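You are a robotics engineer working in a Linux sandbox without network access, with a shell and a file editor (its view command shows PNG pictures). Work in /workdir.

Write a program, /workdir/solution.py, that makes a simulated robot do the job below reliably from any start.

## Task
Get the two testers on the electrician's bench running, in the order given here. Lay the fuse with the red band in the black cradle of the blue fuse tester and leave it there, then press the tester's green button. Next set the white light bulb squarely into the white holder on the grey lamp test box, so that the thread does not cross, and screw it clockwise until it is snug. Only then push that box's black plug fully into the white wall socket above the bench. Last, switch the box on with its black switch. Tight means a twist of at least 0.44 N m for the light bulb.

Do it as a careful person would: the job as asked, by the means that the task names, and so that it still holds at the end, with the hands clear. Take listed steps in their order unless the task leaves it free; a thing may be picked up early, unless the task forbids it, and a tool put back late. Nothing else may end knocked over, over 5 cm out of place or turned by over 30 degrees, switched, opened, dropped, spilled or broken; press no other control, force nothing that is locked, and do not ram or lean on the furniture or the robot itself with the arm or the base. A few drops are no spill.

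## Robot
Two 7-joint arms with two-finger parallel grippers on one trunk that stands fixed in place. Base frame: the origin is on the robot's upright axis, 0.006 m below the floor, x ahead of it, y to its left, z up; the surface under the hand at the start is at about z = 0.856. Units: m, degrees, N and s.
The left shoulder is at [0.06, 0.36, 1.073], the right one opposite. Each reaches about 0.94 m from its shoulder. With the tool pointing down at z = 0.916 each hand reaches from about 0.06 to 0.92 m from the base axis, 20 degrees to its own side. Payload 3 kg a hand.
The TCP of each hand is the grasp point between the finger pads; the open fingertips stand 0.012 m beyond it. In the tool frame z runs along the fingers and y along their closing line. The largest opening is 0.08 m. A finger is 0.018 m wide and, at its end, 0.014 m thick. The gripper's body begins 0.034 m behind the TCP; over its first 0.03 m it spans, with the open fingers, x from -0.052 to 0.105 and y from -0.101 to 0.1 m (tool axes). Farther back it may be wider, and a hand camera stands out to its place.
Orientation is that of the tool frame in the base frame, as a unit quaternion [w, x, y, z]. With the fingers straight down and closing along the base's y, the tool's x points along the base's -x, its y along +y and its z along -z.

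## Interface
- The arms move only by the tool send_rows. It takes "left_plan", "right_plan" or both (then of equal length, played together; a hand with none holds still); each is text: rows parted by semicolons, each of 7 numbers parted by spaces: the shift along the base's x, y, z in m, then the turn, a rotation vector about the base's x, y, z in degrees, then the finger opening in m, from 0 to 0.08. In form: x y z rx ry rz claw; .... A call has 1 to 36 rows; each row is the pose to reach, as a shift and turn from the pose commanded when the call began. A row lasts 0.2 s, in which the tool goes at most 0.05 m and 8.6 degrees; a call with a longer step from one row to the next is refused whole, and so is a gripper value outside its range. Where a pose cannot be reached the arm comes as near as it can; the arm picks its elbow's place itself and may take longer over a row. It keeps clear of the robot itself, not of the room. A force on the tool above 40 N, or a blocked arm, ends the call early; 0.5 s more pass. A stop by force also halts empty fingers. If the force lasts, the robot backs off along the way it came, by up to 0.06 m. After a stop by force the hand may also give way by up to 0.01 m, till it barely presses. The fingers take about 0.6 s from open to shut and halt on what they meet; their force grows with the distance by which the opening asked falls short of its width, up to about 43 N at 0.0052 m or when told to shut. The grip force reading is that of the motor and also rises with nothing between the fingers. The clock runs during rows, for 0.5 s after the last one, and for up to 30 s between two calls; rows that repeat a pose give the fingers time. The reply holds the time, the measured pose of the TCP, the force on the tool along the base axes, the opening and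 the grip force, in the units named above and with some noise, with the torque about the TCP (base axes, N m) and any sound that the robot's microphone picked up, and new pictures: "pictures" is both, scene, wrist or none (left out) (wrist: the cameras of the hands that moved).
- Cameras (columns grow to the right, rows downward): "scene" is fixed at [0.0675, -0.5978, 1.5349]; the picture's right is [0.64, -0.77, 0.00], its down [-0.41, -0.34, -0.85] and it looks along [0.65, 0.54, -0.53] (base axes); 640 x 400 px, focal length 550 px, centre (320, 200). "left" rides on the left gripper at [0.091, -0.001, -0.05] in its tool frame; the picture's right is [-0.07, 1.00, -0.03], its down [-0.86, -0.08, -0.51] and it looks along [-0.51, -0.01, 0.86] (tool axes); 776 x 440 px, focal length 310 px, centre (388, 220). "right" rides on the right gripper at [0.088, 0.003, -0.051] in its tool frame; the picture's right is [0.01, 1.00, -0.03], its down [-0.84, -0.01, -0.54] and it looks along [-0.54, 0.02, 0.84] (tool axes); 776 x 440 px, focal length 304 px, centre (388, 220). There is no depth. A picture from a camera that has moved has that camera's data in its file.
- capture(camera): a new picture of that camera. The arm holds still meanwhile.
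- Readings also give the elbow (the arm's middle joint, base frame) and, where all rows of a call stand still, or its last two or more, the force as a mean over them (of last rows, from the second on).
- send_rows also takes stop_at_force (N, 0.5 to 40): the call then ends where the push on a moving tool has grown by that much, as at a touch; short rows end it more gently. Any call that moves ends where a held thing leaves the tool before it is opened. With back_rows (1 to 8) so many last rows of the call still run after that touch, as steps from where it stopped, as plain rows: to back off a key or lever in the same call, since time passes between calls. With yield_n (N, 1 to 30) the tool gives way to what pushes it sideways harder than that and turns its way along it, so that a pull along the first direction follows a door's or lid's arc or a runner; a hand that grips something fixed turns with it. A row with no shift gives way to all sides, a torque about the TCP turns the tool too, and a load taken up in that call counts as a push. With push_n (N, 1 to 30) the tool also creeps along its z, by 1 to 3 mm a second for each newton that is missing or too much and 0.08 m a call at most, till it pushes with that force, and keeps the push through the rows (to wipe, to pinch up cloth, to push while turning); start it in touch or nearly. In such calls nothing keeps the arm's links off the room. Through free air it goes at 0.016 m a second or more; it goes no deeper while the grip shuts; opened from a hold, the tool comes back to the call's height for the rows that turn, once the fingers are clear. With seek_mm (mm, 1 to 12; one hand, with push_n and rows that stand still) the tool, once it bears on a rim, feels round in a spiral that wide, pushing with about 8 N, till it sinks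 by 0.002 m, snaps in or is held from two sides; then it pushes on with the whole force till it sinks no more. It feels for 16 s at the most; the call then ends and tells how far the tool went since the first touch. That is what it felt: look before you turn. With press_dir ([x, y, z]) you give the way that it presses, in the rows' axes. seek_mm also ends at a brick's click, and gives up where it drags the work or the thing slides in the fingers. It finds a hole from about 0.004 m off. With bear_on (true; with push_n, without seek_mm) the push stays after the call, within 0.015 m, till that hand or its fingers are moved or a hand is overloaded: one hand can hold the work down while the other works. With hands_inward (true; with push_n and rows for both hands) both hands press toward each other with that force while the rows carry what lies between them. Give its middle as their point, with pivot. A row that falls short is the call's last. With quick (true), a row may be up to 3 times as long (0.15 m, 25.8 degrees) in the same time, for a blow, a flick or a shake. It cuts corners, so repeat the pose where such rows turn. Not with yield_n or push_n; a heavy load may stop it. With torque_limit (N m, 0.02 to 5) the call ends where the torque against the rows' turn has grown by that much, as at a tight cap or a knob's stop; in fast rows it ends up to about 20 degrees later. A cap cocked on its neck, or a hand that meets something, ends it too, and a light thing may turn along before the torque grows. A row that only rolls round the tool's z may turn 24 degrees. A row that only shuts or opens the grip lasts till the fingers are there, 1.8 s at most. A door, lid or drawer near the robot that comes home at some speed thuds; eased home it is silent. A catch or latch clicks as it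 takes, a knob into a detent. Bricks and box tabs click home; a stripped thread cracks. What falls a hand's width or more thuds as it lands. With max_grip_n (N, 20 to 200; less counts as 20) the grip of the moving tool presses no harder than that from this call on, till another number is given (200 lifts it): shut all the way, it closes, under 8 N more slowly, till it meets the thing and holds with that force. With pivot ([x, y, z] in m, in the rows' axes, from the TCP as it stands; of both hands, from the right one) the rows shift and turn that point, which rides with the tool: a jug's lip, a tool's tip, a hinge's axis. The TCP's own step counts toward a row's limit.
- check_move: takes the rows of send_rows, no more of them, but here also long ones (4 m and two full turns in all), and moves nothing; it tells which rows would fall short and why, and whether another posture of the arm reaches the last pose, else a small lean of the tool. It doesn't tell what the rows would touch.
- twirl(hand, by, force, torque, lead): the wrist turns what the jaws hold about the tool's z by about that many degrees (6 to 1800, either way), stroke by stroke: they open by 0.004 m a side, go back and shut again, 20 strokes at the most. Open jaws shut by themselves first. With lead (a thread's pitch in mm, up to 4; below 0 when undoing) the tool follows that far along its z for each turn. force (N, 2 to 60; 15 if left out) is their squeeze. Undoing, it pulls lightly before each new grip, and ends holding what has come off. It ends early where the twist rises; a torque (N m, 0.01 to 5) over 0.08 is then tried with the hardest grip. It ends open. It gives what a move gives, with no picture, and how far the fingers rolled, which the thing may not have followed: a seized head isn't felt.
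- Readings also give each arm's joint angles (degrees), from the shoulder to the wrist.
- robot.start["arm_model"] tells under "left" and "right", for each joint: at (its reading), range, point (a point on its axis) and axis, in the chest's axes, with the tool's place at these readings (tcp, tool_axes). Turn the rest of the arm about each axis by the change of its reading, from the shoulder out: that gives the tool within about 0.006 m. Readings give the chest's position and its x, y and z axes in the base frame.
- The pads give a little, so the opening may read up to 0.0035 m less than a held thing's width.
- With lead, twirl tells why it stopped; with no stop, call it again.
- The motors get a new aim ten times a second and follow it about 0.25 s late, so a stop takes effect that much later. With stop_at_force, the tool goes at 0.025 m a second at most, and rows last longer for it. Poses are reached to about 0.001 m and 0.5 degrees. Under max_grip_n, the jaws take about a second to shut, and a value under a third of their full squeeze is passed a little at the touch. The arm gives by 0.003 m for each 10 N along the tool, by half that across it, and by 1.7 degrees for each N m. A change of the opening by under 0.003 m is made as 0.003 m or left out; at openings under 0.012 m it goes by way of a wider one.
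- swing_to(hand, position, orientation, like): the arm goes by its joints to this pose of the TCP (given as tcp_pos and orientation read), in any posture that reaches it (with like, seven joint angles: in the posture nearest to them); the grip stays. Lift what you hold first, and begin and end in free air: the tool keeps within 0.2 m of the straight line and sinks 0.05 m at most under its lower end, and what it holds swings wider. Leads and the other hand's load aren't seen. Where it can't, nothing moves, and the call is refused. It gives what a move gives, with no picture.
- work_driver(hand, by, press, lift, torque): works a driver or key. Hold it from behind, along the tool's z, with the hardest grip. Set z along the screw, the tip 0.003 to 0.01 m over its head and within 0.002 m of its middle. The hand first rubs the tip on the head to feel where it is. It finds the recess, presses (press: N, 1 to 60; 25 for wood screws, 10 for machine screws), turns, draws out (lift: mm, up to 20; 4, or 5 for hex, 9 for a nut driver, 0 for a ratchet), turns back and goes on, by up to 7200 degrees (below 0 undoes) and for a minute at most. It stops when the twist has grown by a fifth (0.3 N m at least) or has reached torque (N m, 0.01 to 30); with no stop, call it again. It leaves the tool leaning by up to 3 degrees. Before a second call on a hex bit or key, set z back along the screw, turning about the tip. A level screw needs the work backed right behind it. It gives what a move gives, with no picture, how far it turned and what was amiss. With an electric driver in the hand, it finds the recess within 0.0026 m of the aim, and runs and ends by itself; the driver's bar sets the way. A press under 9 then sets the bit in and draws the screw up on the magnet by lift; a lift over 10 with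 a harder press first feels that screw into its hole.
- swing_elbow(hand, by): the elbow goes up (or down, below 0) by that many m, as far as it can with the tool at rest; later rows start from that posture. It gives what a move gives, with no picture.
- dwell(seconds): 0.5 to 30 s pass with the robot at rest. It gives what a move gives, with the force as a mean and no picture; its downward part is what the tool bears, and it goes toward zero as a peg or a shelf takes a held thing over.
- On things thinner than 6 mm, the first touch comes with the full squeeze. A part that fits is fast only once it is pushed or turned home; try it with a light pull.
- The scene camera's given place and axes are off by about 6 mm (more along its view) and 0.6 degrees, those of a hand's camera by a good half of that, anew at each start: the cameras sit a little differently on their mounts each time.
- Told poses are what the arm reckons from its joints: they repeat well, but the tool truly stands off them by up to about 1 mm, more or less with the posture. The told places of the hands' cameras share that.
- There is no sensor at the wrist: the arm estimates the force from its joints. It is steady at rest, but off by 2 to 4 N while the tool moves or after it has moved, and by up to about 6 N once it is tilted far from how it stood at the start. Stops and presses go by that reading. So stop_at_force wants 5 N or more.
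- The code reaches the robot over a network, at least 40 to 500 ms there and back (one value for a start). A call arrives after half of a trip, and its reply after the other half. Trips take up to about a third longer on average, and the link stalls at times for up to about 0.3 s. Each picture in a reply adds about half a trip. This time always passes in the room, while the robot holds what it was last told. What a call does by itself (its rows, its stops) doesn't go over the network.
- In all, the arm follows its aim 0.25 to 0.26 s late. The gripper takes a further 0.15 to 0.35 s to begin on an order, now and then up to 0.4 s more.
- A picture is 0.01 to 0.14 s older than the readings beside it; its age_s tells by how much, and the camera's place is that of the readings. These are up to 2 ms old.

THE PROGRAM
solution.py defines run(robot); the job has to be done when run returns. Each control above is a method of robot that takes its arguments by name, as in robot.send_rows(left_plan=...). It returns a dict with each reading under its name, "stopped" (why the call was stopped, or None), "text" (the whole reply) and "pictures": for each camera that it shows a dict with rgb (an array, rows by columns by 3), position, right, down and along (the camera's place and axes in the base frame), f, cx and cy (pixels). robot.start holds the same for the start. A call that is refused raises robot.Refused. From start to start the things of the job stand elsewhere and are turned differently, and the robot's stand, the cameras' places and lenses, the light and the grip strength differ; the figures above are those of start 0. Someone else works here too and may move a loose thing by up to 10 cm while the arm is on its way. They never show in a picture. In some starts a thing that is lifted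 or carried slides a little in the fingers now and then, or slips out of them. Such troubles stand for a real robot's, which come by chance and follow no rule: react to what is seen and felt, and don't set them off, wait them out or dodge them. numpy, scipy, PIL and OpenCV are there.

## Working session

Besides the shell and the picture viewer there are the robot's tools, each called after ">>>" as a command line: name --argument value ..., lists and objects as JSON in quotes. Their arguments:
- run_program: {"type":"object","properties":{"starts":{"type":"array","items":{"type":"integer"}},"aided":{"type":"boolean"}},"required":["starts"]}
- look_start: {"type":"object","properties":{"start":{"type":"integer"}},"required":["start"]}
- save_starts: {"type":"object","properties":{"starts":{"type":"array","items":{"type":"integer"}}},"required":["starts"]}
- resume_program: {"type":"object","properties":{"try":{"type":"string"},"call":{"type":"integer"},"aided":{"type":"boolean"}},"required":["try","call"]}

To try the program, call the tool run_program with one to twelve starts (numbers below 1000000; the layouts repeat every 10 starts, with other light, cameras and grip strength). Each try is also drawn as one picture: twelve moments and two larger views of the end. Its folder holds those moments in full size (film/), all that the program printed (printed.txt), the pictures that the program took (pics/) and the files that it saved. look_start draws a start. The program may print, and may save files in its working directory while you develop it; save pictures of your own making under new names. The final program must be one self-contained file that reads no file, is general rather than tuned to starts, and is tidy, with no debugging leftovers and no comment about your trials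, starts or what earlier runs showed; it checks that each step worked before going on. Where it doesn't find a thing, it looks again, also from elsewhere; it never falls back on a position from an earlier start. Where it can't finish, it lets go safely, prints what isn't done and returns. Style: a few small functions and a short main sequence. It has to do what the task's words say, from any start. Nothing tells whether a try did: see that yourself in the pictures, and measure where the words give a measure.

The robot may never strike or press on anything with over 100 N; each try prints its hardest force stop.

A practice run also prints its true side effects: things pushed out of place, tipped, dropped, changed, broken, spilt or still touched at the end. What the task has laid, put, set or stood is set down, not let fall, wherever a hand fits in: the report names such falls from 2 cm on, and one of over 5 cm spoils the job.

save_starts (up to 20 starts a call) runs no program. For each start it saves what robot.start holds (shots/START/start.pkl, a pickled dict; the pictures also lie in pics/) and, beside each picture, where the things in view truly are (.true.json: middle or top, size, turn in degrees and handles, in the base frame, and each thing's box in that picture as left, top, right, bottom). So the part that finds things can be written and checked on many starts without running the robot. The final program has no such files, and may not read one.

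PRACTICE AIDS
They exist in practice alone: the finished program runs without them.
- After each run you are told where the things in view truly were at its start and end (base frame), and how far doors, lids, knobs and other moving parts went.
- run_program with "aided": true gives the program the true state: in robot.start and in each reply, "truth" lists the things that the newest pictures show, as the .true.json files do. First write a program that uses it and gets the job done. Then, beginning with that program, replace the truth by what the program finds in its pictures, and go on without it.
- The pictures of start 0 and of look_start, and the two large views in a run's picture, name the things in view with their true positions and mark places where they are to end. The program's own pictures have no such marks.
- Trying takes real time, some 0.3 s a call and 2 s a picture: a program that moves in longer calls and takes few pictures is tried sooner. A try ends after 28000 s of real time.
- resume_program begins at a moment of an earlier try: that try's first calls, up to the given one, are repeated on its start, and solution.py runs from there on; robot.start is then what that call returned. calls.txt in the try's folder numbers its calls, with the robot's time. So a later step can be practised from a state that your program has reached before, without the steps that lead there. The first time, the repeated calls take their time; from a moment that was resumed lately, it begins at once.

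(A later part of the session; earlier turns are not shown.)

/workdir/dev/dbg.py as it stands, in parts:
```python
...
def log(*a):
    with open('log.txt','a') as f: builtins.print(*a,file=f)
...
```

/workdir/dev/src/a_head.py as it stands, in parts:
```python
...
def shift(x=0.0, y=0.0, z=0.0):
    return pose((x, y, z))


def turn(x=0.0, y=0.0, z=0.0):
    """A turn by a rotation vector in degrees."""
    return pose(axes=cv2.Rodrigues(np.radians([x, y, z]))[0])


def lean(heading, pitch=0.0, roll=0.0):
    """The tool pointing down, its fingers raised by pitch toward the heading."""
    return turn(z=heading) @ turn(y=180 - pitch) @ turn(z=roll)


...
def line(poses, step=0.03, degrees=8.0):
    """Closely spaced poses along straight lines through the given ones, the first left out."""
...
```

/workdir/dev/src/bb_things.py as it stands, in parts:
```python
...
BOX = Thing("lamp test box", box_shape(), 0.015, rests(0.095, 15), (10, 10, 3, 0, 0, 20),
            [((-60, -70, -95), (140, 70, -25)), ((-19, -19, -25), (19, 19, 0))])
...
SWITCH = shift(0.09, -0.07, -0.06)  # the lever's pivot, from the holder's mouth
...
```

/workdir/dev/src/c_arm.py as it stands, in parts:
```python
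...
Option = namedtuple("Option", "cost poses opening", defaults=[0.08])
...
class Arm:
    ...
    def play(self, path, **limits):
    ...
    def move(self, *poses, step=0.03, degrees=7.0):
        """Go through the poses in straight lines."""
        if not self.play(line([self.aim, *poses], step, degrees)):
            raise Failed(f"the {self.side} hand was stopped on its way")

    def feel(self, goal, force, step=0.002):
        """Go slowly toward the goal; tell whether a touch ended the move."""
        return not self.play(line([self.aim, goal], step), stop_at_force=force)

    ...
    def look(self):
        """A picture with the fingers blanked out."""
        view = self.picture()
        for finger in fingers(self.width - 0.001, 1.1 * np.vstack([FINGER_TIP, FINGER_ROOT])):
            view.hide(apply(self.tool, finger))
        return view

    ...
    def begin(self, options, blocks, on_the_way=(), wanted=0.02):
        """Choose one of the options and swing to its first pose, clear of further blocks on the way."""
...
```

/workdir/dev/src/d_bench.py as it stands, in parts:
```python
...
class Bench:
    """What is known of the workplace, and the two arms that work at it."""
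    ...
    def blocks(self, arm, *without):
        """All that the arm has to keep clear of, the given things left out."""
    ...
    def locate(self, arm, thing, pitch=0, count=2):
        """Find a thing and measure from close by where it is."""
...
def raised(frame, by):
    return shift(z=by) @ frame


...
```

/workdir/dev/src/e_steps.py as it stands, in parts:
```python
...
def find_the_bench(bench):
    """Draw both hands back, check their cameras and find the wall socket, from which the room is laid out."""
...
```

View /tmp/m.png

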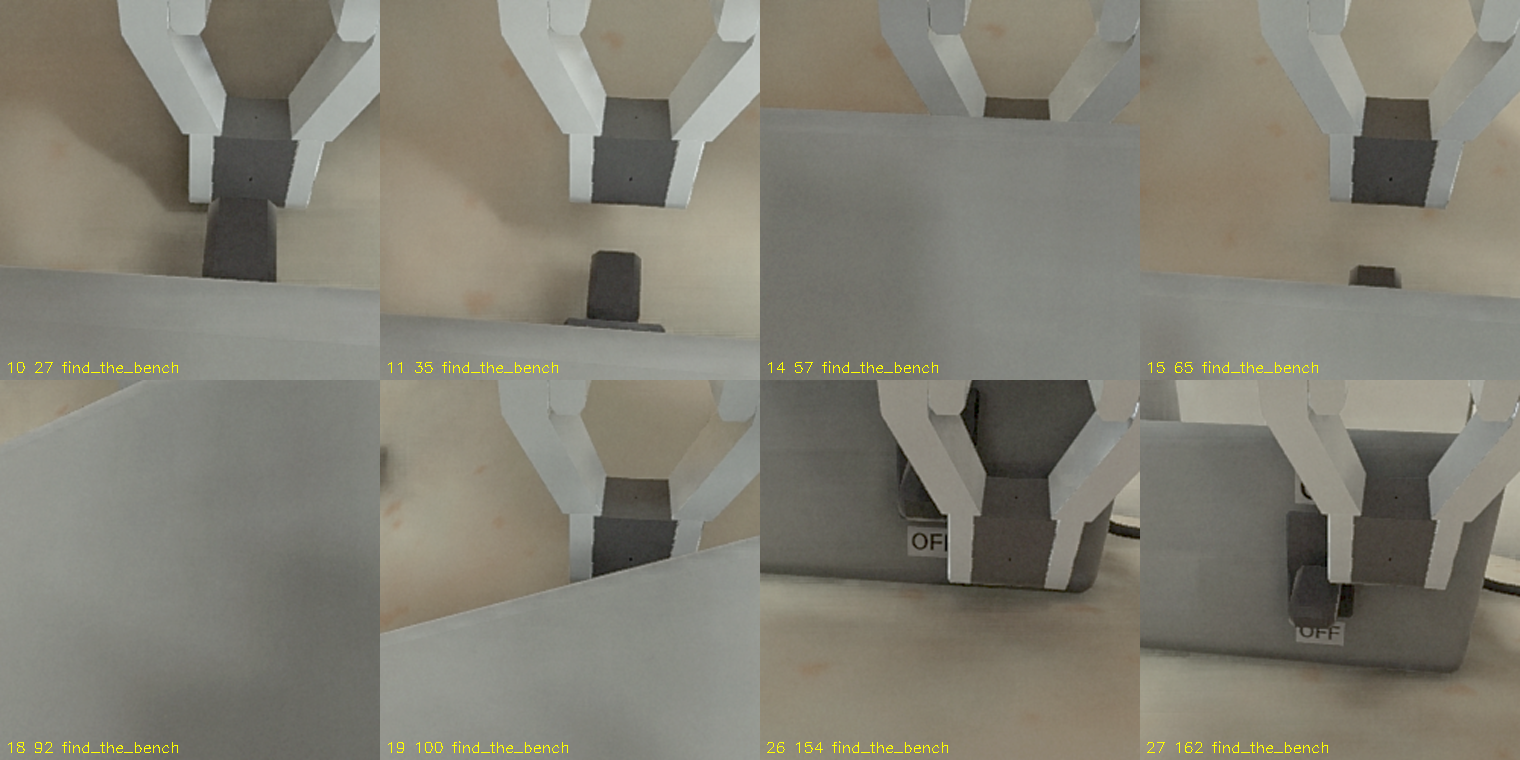

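```bash
cd /workdir && cat > dev/e8.py <<'E'

def run(robot):
    b=Bench(robot); find_the_bench(b); arm=b.right
    variants=[(90,40,0,0),(90,30,0,0),(90,20,0,0),(70,40,0,0),(90,35,0,.08),(90,30,-12,0)]
    for side,pitch,roll,opening in variants:
      try:
        P=b.locate(arm,BOX,20,1)@SWITCH; before=dict(TRUTH['lamp test box'])
        R=lean(side,pitch)@turn(x=roll); opts=[]
        s=(.0172-.018*np.sin(np.radians(pitch))-.014*abs(R[2,1]))/np.cos(np.radians(pitch))
        hook=shift(0,-.0233-.0065*abs(np.cos(np.radians(side))),-.0163)@R@shift(-.009*np.sign(R[2,0]),.044*(opening>0),s-.012)
        for r in(0,180):
            h=hook@turn(z=r)
            opts.append(Option(0,P@[shift(y=-.006)@h@shift(z=-.05),shift(y=-.004)@h,shift(y=.001)@h,shift(0,.001,.012)@h,shift(0,0,.024)@h],opening))
        way=arm.begin(opts,b.blocks(arm),wanted=.01); arm.feel(way.poses[1],8); arm.sounds=''
        F=[]
        for p in line(list(way.poses[1:]),.0061): arm.play([p]*3); F.append(SPY.last['right_contact_force'])
        arm.look(); s=arm.sounds; top=arm.aim
        arm.move(raised(top@shift(z=-.03),.01),raised(top@shift(z=-.03),.04))
        down=P@shift(0,-.028,.03)@lean(90,30)
        arm.begin([Option(0,[down@shift(z=-.03),raised(down,-.024)],0)],b.blocks(arm),wanted=.005); arm.look(); t=TRUTH['lamp test box']
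        arm.sounds=''; arm.move(down); arm.feel(raised(down,-.024),25); arm.move(down@shift(z=-.05))
        log('#>',side,pitch,roll,opening,'up:',s,'down:',arm.sounds,'box moved',(1000*np.subtract(t['centre'],before['centre'])).round(),t['yaw']-before['yaw'],'Fz',np.array(F)[:,2],'Fy',(np.array(F)@P[:3,1]).round(1))
      except Failed as e: log('#>',side,pitch,roll,opening,e)
    log('#>',TRUTH['lamp test switch'])
E
dev/mk dev/e8.py
```

```text
(no output)
```

>>> run_program --starts '[15]' --aided true

```text
start 15: the program ran to its end; ended at 324 s after 171 calls; force stops 0; side effects: none; picture: runs/019_start15/film.png
truly, at the start (base frame, m): red fuse middle [0.367, 0.266, 0.862], turned 153.0 degrees; fuse cradle top [0.466, 0.235, 0.895], turned -95.0 degrees; fuse test button middle [0.547, 0.183, 0.899], slid to -0.0 (shut 0.0, open 0.004); lamp test box middle [0.649, -0.277, 0.901], turned -48.0 degrees; lamp test box plug middle [0.598, -0.545, 0.875], turned 48.0 degrees; lamp test box socket middle [0.835, -0.441, 1.024], turned -94.0 degrees; lamp test switch middle [0.621, -0.369, 0.883], turned to -0.0 degrees (shut 0.0, open 50.0); blanks drawer middle [0.78, 0.064, 1.376], slid to 0.0251 (shut 0.0, open 0.128); spares drawer middle [0.773, -0.036, 1.311], slid to 0.025 (shut 0.0, open 0.128); ties drawer middle [0.773, -0.036, 1.441], slid to 0.0254 (shut 0.0, open 0.128); sleeving drawer middle [0.787, 0.164, 1.441], slid to 0.025 (shut 0.0, open 0.128); saddles drawer middle [0.784, -0.237, 1.311], slid to -0.0 (shut 0.0, open 0.128); markers drawer middle [0.784, -0.237, 1.246], slid to -0.0 (shut 0.0, open 0.128); caps drawer middle [0.805, 0.062, 1.311], slid to -0.0 (shut 0.0, open 0.128); ferrules drawer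 middle [0.805, 0.062, 1.441], slid to -0.0 (shut 0.0, open 0.128); pins drawer middle [0.798, -0.038, 1.376], slid to 0.0 (shut 0.0, open 0.128)
truly, at the end (base frame, m): red fuse middle [0.367, 0.266, 0.862], turned 153.0 degrees; fuse cradle top [0.466, 0.235, 0.895], turned -95.0 degrees; fuse test button middle [0.547, 0.183, 0.899], slid to -0.0 (shut 0.0, open 0.004); lamp test box middle [0.658, -0.27, 0.901], turned -45.0 degrees; lamp test box socket middle [0.835, -0.441, 1.024], turned -94.0 degrees; lamp test switch middle [0.636, -0.364, 0.883], turned to 0.0 degrees (shut 0.0, open 50.0); lamp test box cord middle [0.724, -0.451, 0.864]; double socket plate middle [0.446, -0.323, 0.867], turned -93.0 degrees; double socket plate middle [0.445, -0.321, 0.858], turned -96.0 degrees; double socket plate middle [0.348, -0.306, 0.867], turned -93.0 degrees; double socket plate middle [0.349, -0.305, 0.858], turned -96.0 degrees; connectors bin middle [0.4, -0.591, 0.889], turned -94.0 degrees; single back box middle [0.449, -0.144, 0.871], turned -96.0 degrees; light bulb middle [0.56, -0.044, 0.907], turned -5.0 degrees; markers drawer middle [0.784, -0.237, 1.246], slid to -0.0 (shut 0.0, open 0.128); single back box middle [0.351, -0.137, 0.871], turned -93.0 degrees
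truly, parts that move: fuse test button slides from 0 (shut) to 4 (open) mm: -0 at the start, -0 to -0 on the way, -0 at the end; lamp test switch turns from 0 (shut) to 50 (open) degrees: -0 at the start, -0 to 1.2 on the way, 0 at the end; blanks drawer slides from 0 (shut) to 128 (open) mm: 25.1 at the start, 25.1 to 25.1 on the way, 25.1 at the end; spares drawer slides from 0 (shut) to 128 (open) mm: 25 at the start, 25 to 25 on the way, 25 at the end; ties drawer slides from 0 (shut) to 128 (open) mm: 25.4 at the start, 25.4 to 25.4 on the way, 25.4 at the end; sleeving drawer slides from 0 (shut) to 128 (open) mm: 25 at the start, 25 to 25 on the way, 25 at the end; saddles drawer slides from 0 (shut) to 128 (open) mm: -0 at the start, -0 to -0 on the way, -0 at the end; markers drawer slides from 0 (shut) to 128 (open) mm: -0 at the start, -0 to -0 on the way, -0 at the end
```

```bash
cd /workdir && W=400 dev/lg 019 '^#>'
```

```text
=== 019_start15
#> 90 40 0 0 up: down: box moved [1. 1. 0.] 1.0 Fz [ 0.2 0.5 -2.1 -0.5 -0.7] Fy [-1.6 -0.5 -2.5 -2. -1.4]
#> 90 30 0 0 up: down: box moved [2. 1. 0.] 1.0 Fz [-0.3 -1. -2.3 2.1 0.9] Fy [-1.5 -0.6 -2.7 -1. -2.1]
#> 90 20 0 0 up: down: box moved [0. 1. 0.] 0.0 Fz [-1.3 0.4 0.2 -2.2 0. ] Fy [-0.9 -0. -1. -3.5 -0.2]
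#> 70 40 0 0 up: down: box moved [3. 0. 0.] 1.0 Fz [ 0. -0.5 -2.7 0.9 -2.4] Fy [-1.2 -0.6 -3. -0.9 -1. ]
#> 90 35 0 0.08 up: down: box moved [1. 2. 0.] 0.0 Fz [ 0.7 0.8 -0.3 0.9 -1.2] Fy [-2.1 -1.2 -3.6 -2.2 -1.2]
#> 90 30 -12 0 up: down: box moved [2. 2. 0.] 0.0 Fz [-0.1 0.1 -1.6 -3.5 0.3] Fy [-0.5 -0.1 -0.8 -3.4 0.7]
#> {'name': 'lamp test switch', 'centre': [0.636, -0.364, 0.883], 'handles': [[0.632, -0.368, 0.88]], 'moves': 'turns', 'axis': [-0.71, 0.7, 0.0], 'pivot': [0.644, -0.355, 0.889], 'now': 0.0, 'shut_open': [0.0, 50.0]}
```

```bash
cd /workdir && ls runs; sed -n 266,270p runs/017_start5/log.txt | cut -c1-200; sed -n 38,52p runs/019_start15/log.txt | cut -c1-160; cat dev/e6.py | head -60; for r in runs/01[1-4]*; do echo $r; tail -28 $r/log.txt | cut -c1-170; done
```

```text
002_start4
004_start0
005_start5
006_start5
007_start5
008_start5
009_start5
010_start0
011_start0
012_start0
013_start9
014_start4
015_start0
015_start1
015_start14
015_start2
015_start3
015_start5
015_start6
015_start7
015_start8
015_start9
016_start5
017_start5
018_start0
018_start15
018_start5
019_start15
.216 send_rows r t 398.5 [0.6104, -0.375, 0.8678] F [-0.5, -5.0, 2.0] M [0.13, 0.26, 0.21] w 0.0299 q [28, 20, -33, 133, 96, 36, 52]  {'stop_at_force': 8}  
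.217 send_rows r t 400.3 [0.6105, -0.3752, 0.8678] F [-0.7, -4.5, 2.6] M [0.09, 0.21, 0.2] w 0.013 q [28, 20, -33, 133, 96, 36, 52]    
.218 send_rows r t 403.3 [0.6091, -0.3762, 0.8843] F [-3.8, -1.8, -0.6] M [0.07, -0.06, -0.12] w 0.013 q [52, 28, -54, 126, 34, 42, 114]    
!219 send_rows r t 404.9 [0.6098, -0.376, 0.8842] F [-0.1, -2.5, -1.0] M [0.07, 0.12, -0.05] w 0.0299 q [52, 28, -53, 126, 34, 42, 114]   click 
.220 send_rows r t 405.7 [0.6096, -0.376, 0.8939] F [0.7, -1.8, -0.8] M [0.13, -0.05, -0.11] w 0.0299 q [54, 27, -56, 126, 34, 43, 114]    
.29 send_rows r t 61.9 [0.6035, -0.3818, 0.8942] F [0.2, -2.3, -0.7] M [0.3, 0.03, 0.07] w 0.0 q [6, 13, -10, 135, 87, 30, 56]    
.30 picture 10
.31 send_rows r t 63.9 [0.5889, -0.3953, 0.9572] F [1.4, -1.1, -0.4] M [0.24, 0.23, 0.01] w 0.0 q [5, 2, -12, 140, 73, 31, 68]    
# chose of 1 cost 0.0 head 42 lean 30 xz -0.5 -> head 42 lean 30 xz -0.5 gap 5 open 0.000
.32 swing_to r t 65.8 [0.5897, -0.3938, 0.9537] F [1.2, -1.1, -0.8] M [0.16, 0.04, 0.04] w 0.0 q [5, 3, -11, 139, 69, 30, 28] dq 3.7   
.33 swing_to r t 67.7 [0.5912, -0.3927, 0.95] F [0.7, -1.2, 0.9] M [0.07, 0.05, 0.02] w 0.0 q [5, 3, -10, 139, 65, 28, -13] dq 7.1   
.34 swing_to r t 69.6 [0.5932, -0.3913, 0.9471] F [0.7, -1.7, 0.3] M [0.12, 0.15, 0.1] w 0.0 q [4, 4, -9, 138, 60, 27, -54] dq 10.4   
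.35 swing_to r t 71.5 [0.5962, -0.3888, 0.9444] F [-0.8, -1.1, 0.0] M [0.18, -0.02, 0.05] w 0.0 q [-8, 4, 4, 138, 55, 26, -94] dq 2.0   
.36 picture 11
.37 send_rows r t 73.2 [0.6071, -0.3784, 0.919] F [1.1, -1.8, -0.1] M [0.22, 0.1, 0.11] w 0.0 q [-7, 9, 5, 136, 59, 23, -97]    
.38 send_rows r t 76.5 [0.6075, -0.3788, 0.8948] F [0.3, -2.8, -0.3] M [0.33, 0.03, 0.03] w 0.0 q [-8, 13, 6, 135, 64, 21, -102]  {'stop_at_force': 25}  
.39 send_rows r t 77.9 [0.5888, -0.3949, 0.9618] F [0.8, -1.1, -1.6] M [0.16, 0.06, 0.09] w 0.0 q [-8, 1, 3, 140, 52, 28, -92]    
#> 90 40 0 0 up:  down:  box moved [1. 1. 0.] 1.0 Fz [ 0.2  0.5 -2.1 -0.5 -0.7] Fy [-1.6 -0.5 -2.5 -2.  -1.4]
.40 swing_to r t 79.9 [0.5938, -0.3307, 0.9994] F [1.7, -1.9, -1.8] M [0.23, 0.2, 0.03] w 0.0 q [-5, -2, 7, 138, 31, 31, -48] dq 0.3   
.41 swing_to r t 81.9 [0.5895, -0.2783, 1.0358] F [2.0, -1.9, -0.3] M [0.15, 0.22, -0.03] w 0.0 q [-5, -6, 13, 136, 10, 35, -5] dq 2.2   
def run(robot):
    L,R=Arm(robot,'left'),Arm(robot,'right')
    T=things(robot.start); box=T['lamp test box']; z0=box['foot_top_z'][0]; N=['lamp test box','lamp test switch']
    R.go([0.45,-0.2,1.2],DOWN)
    c=np.array([0.45,-0.2,1.3]); L.view(c,-90,55,0.4); L.snap('hand'); LOG[-1]['other']=(R.mp,R.mR,R.q)
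    R.go(R=lean(90,0)); L.snap('hand'); LOG[-1]['other']=(R.mp,R.mR,R.q); L.go([0.45,0.35,1.25],DOWN)
    wy=box['yaw']; W=rot(Z,wy)
    B=np.array([*box['centre'][:2],z0]); piv=B+W@[0.05,-0.07,0.035]; out=-W@Y
    arc=lambda a:piv+0.025*(out*np.cos(np.radians(a))+Z*np.sin(np.radians(a)))
    G=lean(wy+90,45,True)
    R.go(arc(-25)+out*0.05+[0,0,0.2],lean(wy+90,20,True),claw=0.03); R.go(arc(-25)-G[:,2]*0.06,G); R.show(); tr(robot,R,N)
    R.go(arc(-25),step=0.005,stop_at_force=10); R.show('at'); R.go(claw=0,hold=3); R.show('pinch'); tr(robot,R,N)
    for a in range(-20,21,5):
        r=R.go(arc(a),lean(wy+90,20-a,True),step=0.002,turn=3); T=things(r); print(a,R.F,R.M,R.width,T['lamp test switch']['now'],T['lamp test box']['tilt'],T['lamp test box']['centre'],r.get('heard'))
    r=R.go(claw=0.03,hold=3); extra(r); R.go(R.p+out*0.04+[0,0,0.04],G); tr(robot,R,N)
runs/011_start0
0 F [-2.  -1.2  1.8] tcp [-48.6   0.1  -0.2] plug [-37.3  -0.5  -2. ] 90
    {'stopped': None, 't': 21.0}
1 F [-1.5 -1.2  2.5] tcp [-45.6   0.2  -0.3] plug [-34.4  -0.8  -3. ] 90
    {'stopped': None, 't': 22.6}
2 F [-2.2 -1.7  1.8] tcp [-43.2   0.1  -0.3] plug [-32.4  -1.1  -3. ] 90
    {'stopped': None, 't': 24.3}
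3 F [-6.  -1.1  3.5] tcp [-41.6   0.8   1.4] plug [-30.3  -0.3  -1. ] 90
    {'stopped': None, 't': 26.0}
4 F [-5.3  0.5  4.9] tcp [-37.7   1.    2.1] plug [-27.2   0.3   0. ] 90
    {'stopped': None, 't': 27.6}
5 F [-8.1  0.4  4.3] tcp [-37.1   0.9   2.4] plug [-26.2   0.2   0. ] 90
    {'stopped': None, 't': 29.3}
6 F [-9.6  0.5  3.9] tcp [-34.7   0.8   2.3] plug [-23.2  -0.2   0. ] 90
    {'stopped': None, 't': 31.0}
7 F [-9.2 -0.2  4.5] tcp [-31.7   0.9   2.1] plug [-21.1   0.6   0. ] 90
    {'stopped': None, 't': 32.6}
8 F [-12.5  -0.5   4.5] tcp [-30.    0.8   2.2] plug [-19.1   0.3   0. ] 90
    {'stopped': None, 't': 34.3}
9 F [-18.2  -0.1   4.5] tcp [-29.2   0.8   2.5] plug [-18.1   0.2   0. ] 90
    {'stopped': None, 't': 36.0}
10 F [-23.2  -0.2   4.5] tcp [-28.1   0.9   2.4] plug [-17.1   0.1   0. ] 90
    {'stopped': None, 't': 37.6}
11 F [-32.6   4.9   2.3] tcp [-24.9   0.8   2.3] plug [-14.1  -0.3   0. ] 90
    {'stopped': None, 't': 39.3, 'heard': 'snap'}
   TRUE lamp test box plug {'centre': [0.946, -0.336, 1.026], 'yaw': -83.0, 'tilt': 90, 'foot_top_z': [1.006, 1.046]}
   TRUE lamp test box {'centre': [0.749, -0.134, 0.904], 'yaw': 7.0, 'tilt': 0, 'foot_top_z': [0.856, 0.951]}
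   TRUE lamp test box plug {'centre': [0.946, -0.335, 1.026], 'yaw': -83.0, 'tilt': 90, 'foot_top_z': [1.006, 1.046]}
   TRUE lamp test box {'centre': [0.749, -0.134, 0.904], 'yaw': 7.0, 'tilt': 0, 'foot_top_z': [0.856, 0.951]}
runs/012_start0
push right t 81.8 p [ 0.9117 -0.3415  1.0263] err [0. 0. 0.] rerr [0. 0. 0.] F [-8.7 -1.8  3.6] M [ 0.16 -0.02 -0.04] w 0.0099 g 0.0 q [-12.   50.3  17.5  84.7  -5.8 -22.
    {'stopped': "stopped in row 17 (right hand): the force on the tool changed by as much as was asked; the commanded pose now lies on the row's line, as far along as the
   TRUE lamp test box plug {'centre': [0.947, -0.335, 1.026], 'yaw': -83.0, 'tilt': 90, 'foot_top_z': [1.006, 1.046]}
   TRUE lamp test box {'centre': [0.749, -0.134, 0.904], 'yaw': 7.0, 'tilt': 0, 'foot_top_z': [0.856, 0.951]}
   TRUE lamp test switch {'centre': [0.808, -0.21, 0.885], 'now': -0.0}
 right t 88.4 p [ 0.8127 -0.2405  0.9395] err [ 0.8745  1.4648 -0.0893] rerr [-0.  -0.1  0. ] F [-0.7 -0.5 -0.1] M [ 0.14 -0.15 -0.15] w 0.0301 g 0.1 q [-25.1  61.3  54. 
   TRUE lamp test box plug {'centre': [0.947, -0.335, 1.026], 'yaw': -83.0, 'tilt': 90, 'foot_top_z': [1.006, 1.046]}
   TRUE lamp test box {'centre': [0.749, -0.134, 0.904], 'yaw': 7.0, 'tilt': 0, 'foot_top_z': [0.856, 0.951]}
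   TRUE lamp test switch {'centre': [0.808, -0.21, 0.885], 'now': -0.0}
at right t 92.6 p [ 0.8104 -0.2209  0.88  ] err [0.8732 1.1974 0.4107] rerr [-0.  -0.  -0.2] F [-0.2 -0.5  0.8] M [0.19 0.06 0.03] w 0.0301 g 0.0 q [-23.7  65.9  52.9  66
   TRUE lamp test box plug {'centre': [0.947, -0.335, 1.026], 'yaw': -83.0, 'tilt': 90, 'foot_top_z': [1.006, 1.046]}
   TRUE lamp test box {'centre': [0.749, -0.134, 0.904], 'yaw': 7.0, 'tilt': 0, 'foot_top_z': [0.856, 0.951]}
   TRUE lamp test switch {'centre': [0.808, -0.21, 0.885], 'now': -0.0}
pinch right t 94.7 p [ 0.8105 -0.2208  0.8798] err [0.9732 1.2974 0.2107] rerr [0.1 0.  0.2] F [-3.4 -1.6  1.1] M [0.12 0.   0.05] w 0.013 g 42.6 q [-23.5  66.   52.9  66
   TRUE lamp test box plug {'centre': [0.947, -0.335, 1.026], 'yaw': -83.0, 'tilt': 90, 'foot_top_z': [1.006, 1.046]}
   TRUE lamp test box {'centre': [0.749, -0.134, 0.904], 'yaw': 7.0, 'tilt': 0, 'foot_top_z': [0.856, 0.951]}
   TRUE lamp test switch {'centre': [0.809, -0.21, 0.885], 'now': 0.0}
-18 [-2.6  0.3 -5.4] 0.013 0.1 0 [0.749, -0.134, 0.904] None
-11 [-1.5  0.2 -6. ] 0.0127 -0.0 2 [0.75, -0.135, 0.906] None
-4 [-0.8  0.9 -6.2] 0.0127 -0.0 3 [0.75, -0.134, 0.907] None
3 [-1.8  0.7 -6.7] 0.0127 0.0 4 [0.75, -0.134, 0.908] None
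10 [-1.5  1.  -8.3] 0.0127 -0.0 5 [0.75, -0.133, 0.91] None
17 [-0.6  0.5 -7.3] 0.0127 -0.0 6 [0.75, -0.132, 0.911] None
24 [ 0.  -0.6 -6.8] 0.0127 -0.0 7 [0.75, -0.131, 0.912] None
31 [ 1.3 -2.  -6.1] 0.0127 -0.0 9 [0.75, -0.13, 0.914] None
   TRUE lamp test box plug {'centre': [0.947, -0.335, 1.026], 'yaw': -83.0, 'tilt': 90, 'foot_top_z': [1.006, 1.046]}
   TRUE lamp test box {'centre': [0.749, -0.136, 0.904], 'yaw': 4.0, 'tilt': 0, 'foot_top_z': [0.856, 0.951]}
   TRUE lamp test switch {'centre': [0.806, -0.215, 0.886], 'now': 0.0}
runs/013_start9
 right t 17.3 p [ 0.498  -0.262   0.9167] err [-0.6505  0.6975 -0.161 ] rerr [ 0.3 -0.1  0.2] F [0.4 0.9 0.2] M [-0.13 -0.13 -0.21] w 0.0304 g 0.1 q [  87.9  -50.8  -91.4
   TRUE lamp test box {'centre': [0.623, -0.19, 0.898], 'yaw': -80.0, 'tilt': 0, 'foot_top_z': [0.85, 0.945]}
   TRUE lamp test switch {'centre': [0.551, -0.253, 0.88], 'now': -0.0}
at right t 20.5 p [ 0.5405 -0.255   0.8748] err [0.0676 0.3302 0.3655] rerr [0.2 0.  0.3] F [ 0.  -1.9 -0.2] M [ 0.07 -0.14 -0.07] w 0.0304 g 0.2 q [ 101.5  -54.8 -103.4 
pinch right t 22.3 p [ 0.5404 -0.2558  0.8747] err [-0.0324 -0.4698  0.2655] rerr [0.2 0.  0.3] F [-0.1 -2.3 -0.8] M [ 0.11 -0.2  -0.06] w 0.0128 g 44.5 q [ 101.4  -54.8 
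   TRUE lamp test box {'centre': [0.623, -0.19, 0.898], 'yaw': -80.0, 'tilt': 0, 'foot_top_z': [0.85, 0.945]}
   TRUE lamp test switch {'centre': [0.551, -0.254, 0.88], 'now': 0.1}
-20 [-1.  -1.5 -1.2] [ 0.04 -0.32 -0.21] 0.0128 3.5 0 [0.623, -0.19, 0.898] None
-15 [ 1.8 -2.9 -3.8] [ 0.12 -0.32 -0.21] 0.0128 8.2 0 [0.623, -0.19, 0.898] None
-10 [-1.4  0.3 -3.8] [ 0.12 -0.28 -0.36] 0.0128 12.7 0 [0.623, -0.19, 0.898] None
-5 [ 0.2  0.9 -2.9] [-0.04 -0.29 -0.36] 0.0128 17.2 0 [0.623, -0.19, 0.898] None
0 [-0.9  1.2 -5.7] [-0.24 -0.19 -0.36] 0.0128 22.0 0 [0.623, -0.19, 0.898] None
5 [-2.4  0.6 -3.6] [-0.19 -0.06 -0.17] 0.0128 26.9 0 [0.623, -0.191, 0.898] None
10 [-0.6 -0.4 -1.8] [-0.18 -0.01 -0.1 ] 0.0128 32.4 0 [0.623, -0.191, 0.898] None
15 [-2.1 -2.4 -1.3] [-0.06  0.03 -0.15] 0.0128 37.6 0 [0.623, -0.191, 0.898] None
20 [-2.7 -0.2 -0.5] [-0.27  0.14 -0.07] 0.0128 42.9 0 [0.623, -0.19, 0.898] None
    {'stopped': None, 't': 33.1, 'heard': 'click'}
   TRUE lamp test box {'centre': [0.623, -0.19, 0.898], 'yaw': -80.0, 'tilt': 0, 'foot_top_z': [0.85, 0.945]}
   TRUE lamp test switch {'centre': [0.551, -0.254, 0.891], 'now': 50.0}
runs/014_start4
.35 picture 16
.36 swing_to r t 56.9 [0.5534, -0.1812, 1.1357] F [2.1, -0.1, 2.6] M [0.17, 0.23, 0.39] w 0.0801 q [14, -5, 7, 115, -2, 72, 44] dq 0.3   
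.37 swing_to r t 58.8 [0.5539, -0.1491, 1.0935] F [2.1, -0.5, 1.5] M [0.31, 0.46, 0.45] w 0.0801 q [14, -4, 10, 120, -5, 63, 77] dq 0.9   
.38 picture 17
.39 swing_to r t 61.3 [0.5779, -0.267, 1.0773] F [0.7, -0.8, 2.6] M [0.25, 0.38, 0.42] w 0.0801 q [4, 1, -2, 116, 24, 74, 58] dq 0.2   
.40 picture 18
.41 swing_to r t 64.6 [0.5138, -0.2148, 1.085] F [0.7, -1.3, 2.2] M [0.31, 0.09, 0.19] w 0.0801 q [11, -5, 6, 120, 3, 77, 11] dq 4.6   
.42 picture 19
.43 swing_to r t 67.7 [0.5684, -0.1519, 1.0774] F [1.9, 0.7, 0.4] M [0.12, 0.09, -0.03] w 0.0801 q [17, 11, 12, 103, -20, 86, -41] dq 2.4   
.44 picture 20
.45 swing_to r t 71.0 [0.5651, -0.2711, 1.0936] F [-0.2, -1.8, 2.3] M [0.25, 0.25, 0.4] w 0.0801 q [6, -9, 3, 126, 5, 60, -54] dq 0.5   
.46 picture 21
.47 swing_to r t 74.5 [0.5352, -0.2423, 1.0878] F [0.6, -1.6, 2.0] M [0.38, 0.28, 0.44] w 0.0801 q [8, -16, 6, 137, 2, 48, -20] dq 0.3   
.48 swing_to r t 76.5 [0.5005, -0.2166, 1.0801] F [0.7, -1.1, 2.3] M [0.2, 0.19, 0.36] w 0.0801 q [9, -24, 10, 148, -1, 36, 15] dq 0.8   
.49 picture 22
.50 swing_to r t 79.2 [0.5736, -0.0991, 1.0722] F [-0.9, 0.1, 3.0] M [0.09, 0.11, 0.42] w 0.0801 q [20, -1, 9, 124, -13, 45, 48] dq 2.5   
.51 swing_to r t 81.3 [0.6196, 0.0229, 1.0197] F [-1.2, 1.0, 2.6] M [0.19, 0.14, 0.4] w 0.0801 q [35, 22, 4, 99, -25, 54, 82] dq 0.3   
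.52 picture 23
.53 swing_to r t 84.3 [0.6184, 0.0054, 1.0147] F [-0.5, 0.8, 1.4] M [0.18, 0.35, 0.39] w 0.0801 q [23, 18, 12, 107, -14, 43, 37] dq 1.8   
.54 swing_to r t 86.5 [0.6238, -0.0226, 1.0199] F [0.3, -1.7, 2.8] M [0.31, 0.54, 0.41] w 0.0801 q [15, 14, 16, 115, 0, 31, -10] dq 0.7   
.55 picture 24
.56 swing_to r t 88.8 [0.5919, -0.0428, 1.1061] F [0.1, 0.5, 2.6] M [0.12, 0.45, 0.35] w 0.0801 q [13, 2, 17, 118, 5, 41, -12] dq 1.0   
.57 swing_to r t 90.8 [0.5952, -0.0037, 1.0852] F [-0.2, 0.1, 2.0] M [0.16, -0.03, 0.44] w 0.0801 q [26, 9, 10, 110, -12, 48, 25] dq 0.7   
.58 swing_to r t 92.9 [0.6035, 0.0333, 1.0719] F [-0.3, -1.0, 1.2] M [0.09, 0.2, 0.42] w 0.0801 q [40, 16, 1, 101, -30, 55, 62] dq 1.2   
.59 swing_to r t 94.9 [0.61, 0.0802, 1.0799] F [-2.4, 0.6, 2.7] M [0.06, -0.05, 0.19] w 0.0801 q [54, 24, -7, 93, -48, 62, 100] dq 1.6   
.60 swing_to r t 97.1 [0.7498, 0.0639, 1.0499] F [-0.9, 2.3, 1.4] M [-0.14, 0.3, 0.22] w 0.0801 q [44, 44, -8, 66, -42, 60, 88] dq 0.8   
.61 picture 25
cpu 2 pictures 26
```

```bash
cd /workdir
HI=2.9 N=8 timeout 200 python3 dev/why.py plug 19 2 5
```

```text
  c2.7 o54 71/40/+0.6 6/50/-0.8 gap 2 at 1/9 back wall path -5 {'start': 0, 'end': 20}
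  c2.9 o54 71/40/+0.6 6/50/-0.8 gap 2 at 1/9 back wall path -5 {'start': 0, 'end': 16}
  c2.5 o54 71/40/+0.6 6/50/-0.8 gap -7 at 5/9 wall socket path -18 {'start': 0, 'end': 18}
  c2.7 o54 71/40/+0.6 6/50/-0.8 gap -7 at 5/9 wall socket path -18 {'start': 0, 'end': 20}
  c2.4 o54 71/40/+0.6 6/50/-0.8 gap -26 at 5/9 back wall path -33 {'start': 0, 'end': 21}
  c2.7 o54 71/40/+0.6 6/50/-0.8 gap -26 at 5/9 back wall path -33 {'start': 0, 'end': 19}
  c2.4 o54 71/40/-0.6 6/50/+0.8 gap -27 at 6/9 wall socket path -33 {'start': 0, 'end': 7}
  c2.5 o54 71/40/-0.6 6/50/+0.8 gap -27 at 6/9 wall socket path -29 {'start': 0, 'end': 15}
ok  19 plug calls 14 1s
  c1.5 o54 129/20/+0.3 -6/70/-0.9 gap -3 at 7/9 bulb path -3 {'start': 0, 'end': 13}
  c1.6 o54 129/20/+0.3 -6/70/-0.9 gap -3 at 7/9 bulb path -3 {'start': 0, 'end': 12}
  c1.8 o54 129/20/+0.3 -6/70/-0.9 gap -3 at 7/9 bulb path -3 {'start': 0, 'end': 12}
  c1.8 o54 129/20/+0.3 -6/70/-0.9 gap -3 at 7/9 bulb path -3 {'start': 0, 'end': 5}
  c1.8 o54 129/20/+0.3 -6/70/-0.9 gap -3 at 7/9 bulb path -3 {'start': 0, 'end': 9}
  c2.0 o54 129/20/+0.3 -6/70/-0.9 gap -3 at 7/9 bulb path -3 {'start': 0, 'end': 14}
  c2.2 o54 129/20/+0.3 -6/70/-0.9 gap -3 at 7/9 bulb path -3 {'start': 0, 'end': 13}
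  c2.3 o54 129/20/+0.3 -6/70/-0.9 gap -3 at 7/9 bulb path -3 {'start': 0, 'end': 15}
ok  2 plug calls 21 3s
  c1.8 o54 138/10/-0.2 -4/100/-1.0 gap 24 at 1/9 parts bin path 20 {'start': 13, 'end': 1}
  c2.1 o54 138/10/-0.2 -4/100/-1.0 gap 24 at 1/9 parts bin path 20 {'start': 7, 'end': 8}
  c2.2 o54 138/10/-0.2 -4/100/-1.0 gap 24 at 1/9 parts bin path 20 {'start': 16, 'end': 2}
  c1.6 o54 138/0/-0.0 -4/90/-1.0 gap 18 at 1/9 parts bin path 18 {'start': 12, 'end': 0}
  c2.5 o54 138/10/-0.2 -4/100/-1.0 gap 24 at 1/9 parts bin path 20 {'start': 17, 'end': 0}
  c2.5 o54 138/10/-0.2 -4/100/-1.0 gap 25 at 1/9 parts bin path 18 {'start': 15, 'end': 2}
  c1.8 o54 138/0/-0.0 -4/90/-1.0 gap 18 at 1/9 parts bin path 18 {'start': 17, 'end': 0}
  c2.3 o54 138/0/-0.0 -4/90/-1.0 gap 19 at 1/9 parts bin path 19 {'start': 13, 'end': 0}
ok  5 plug calls 18 3s
```

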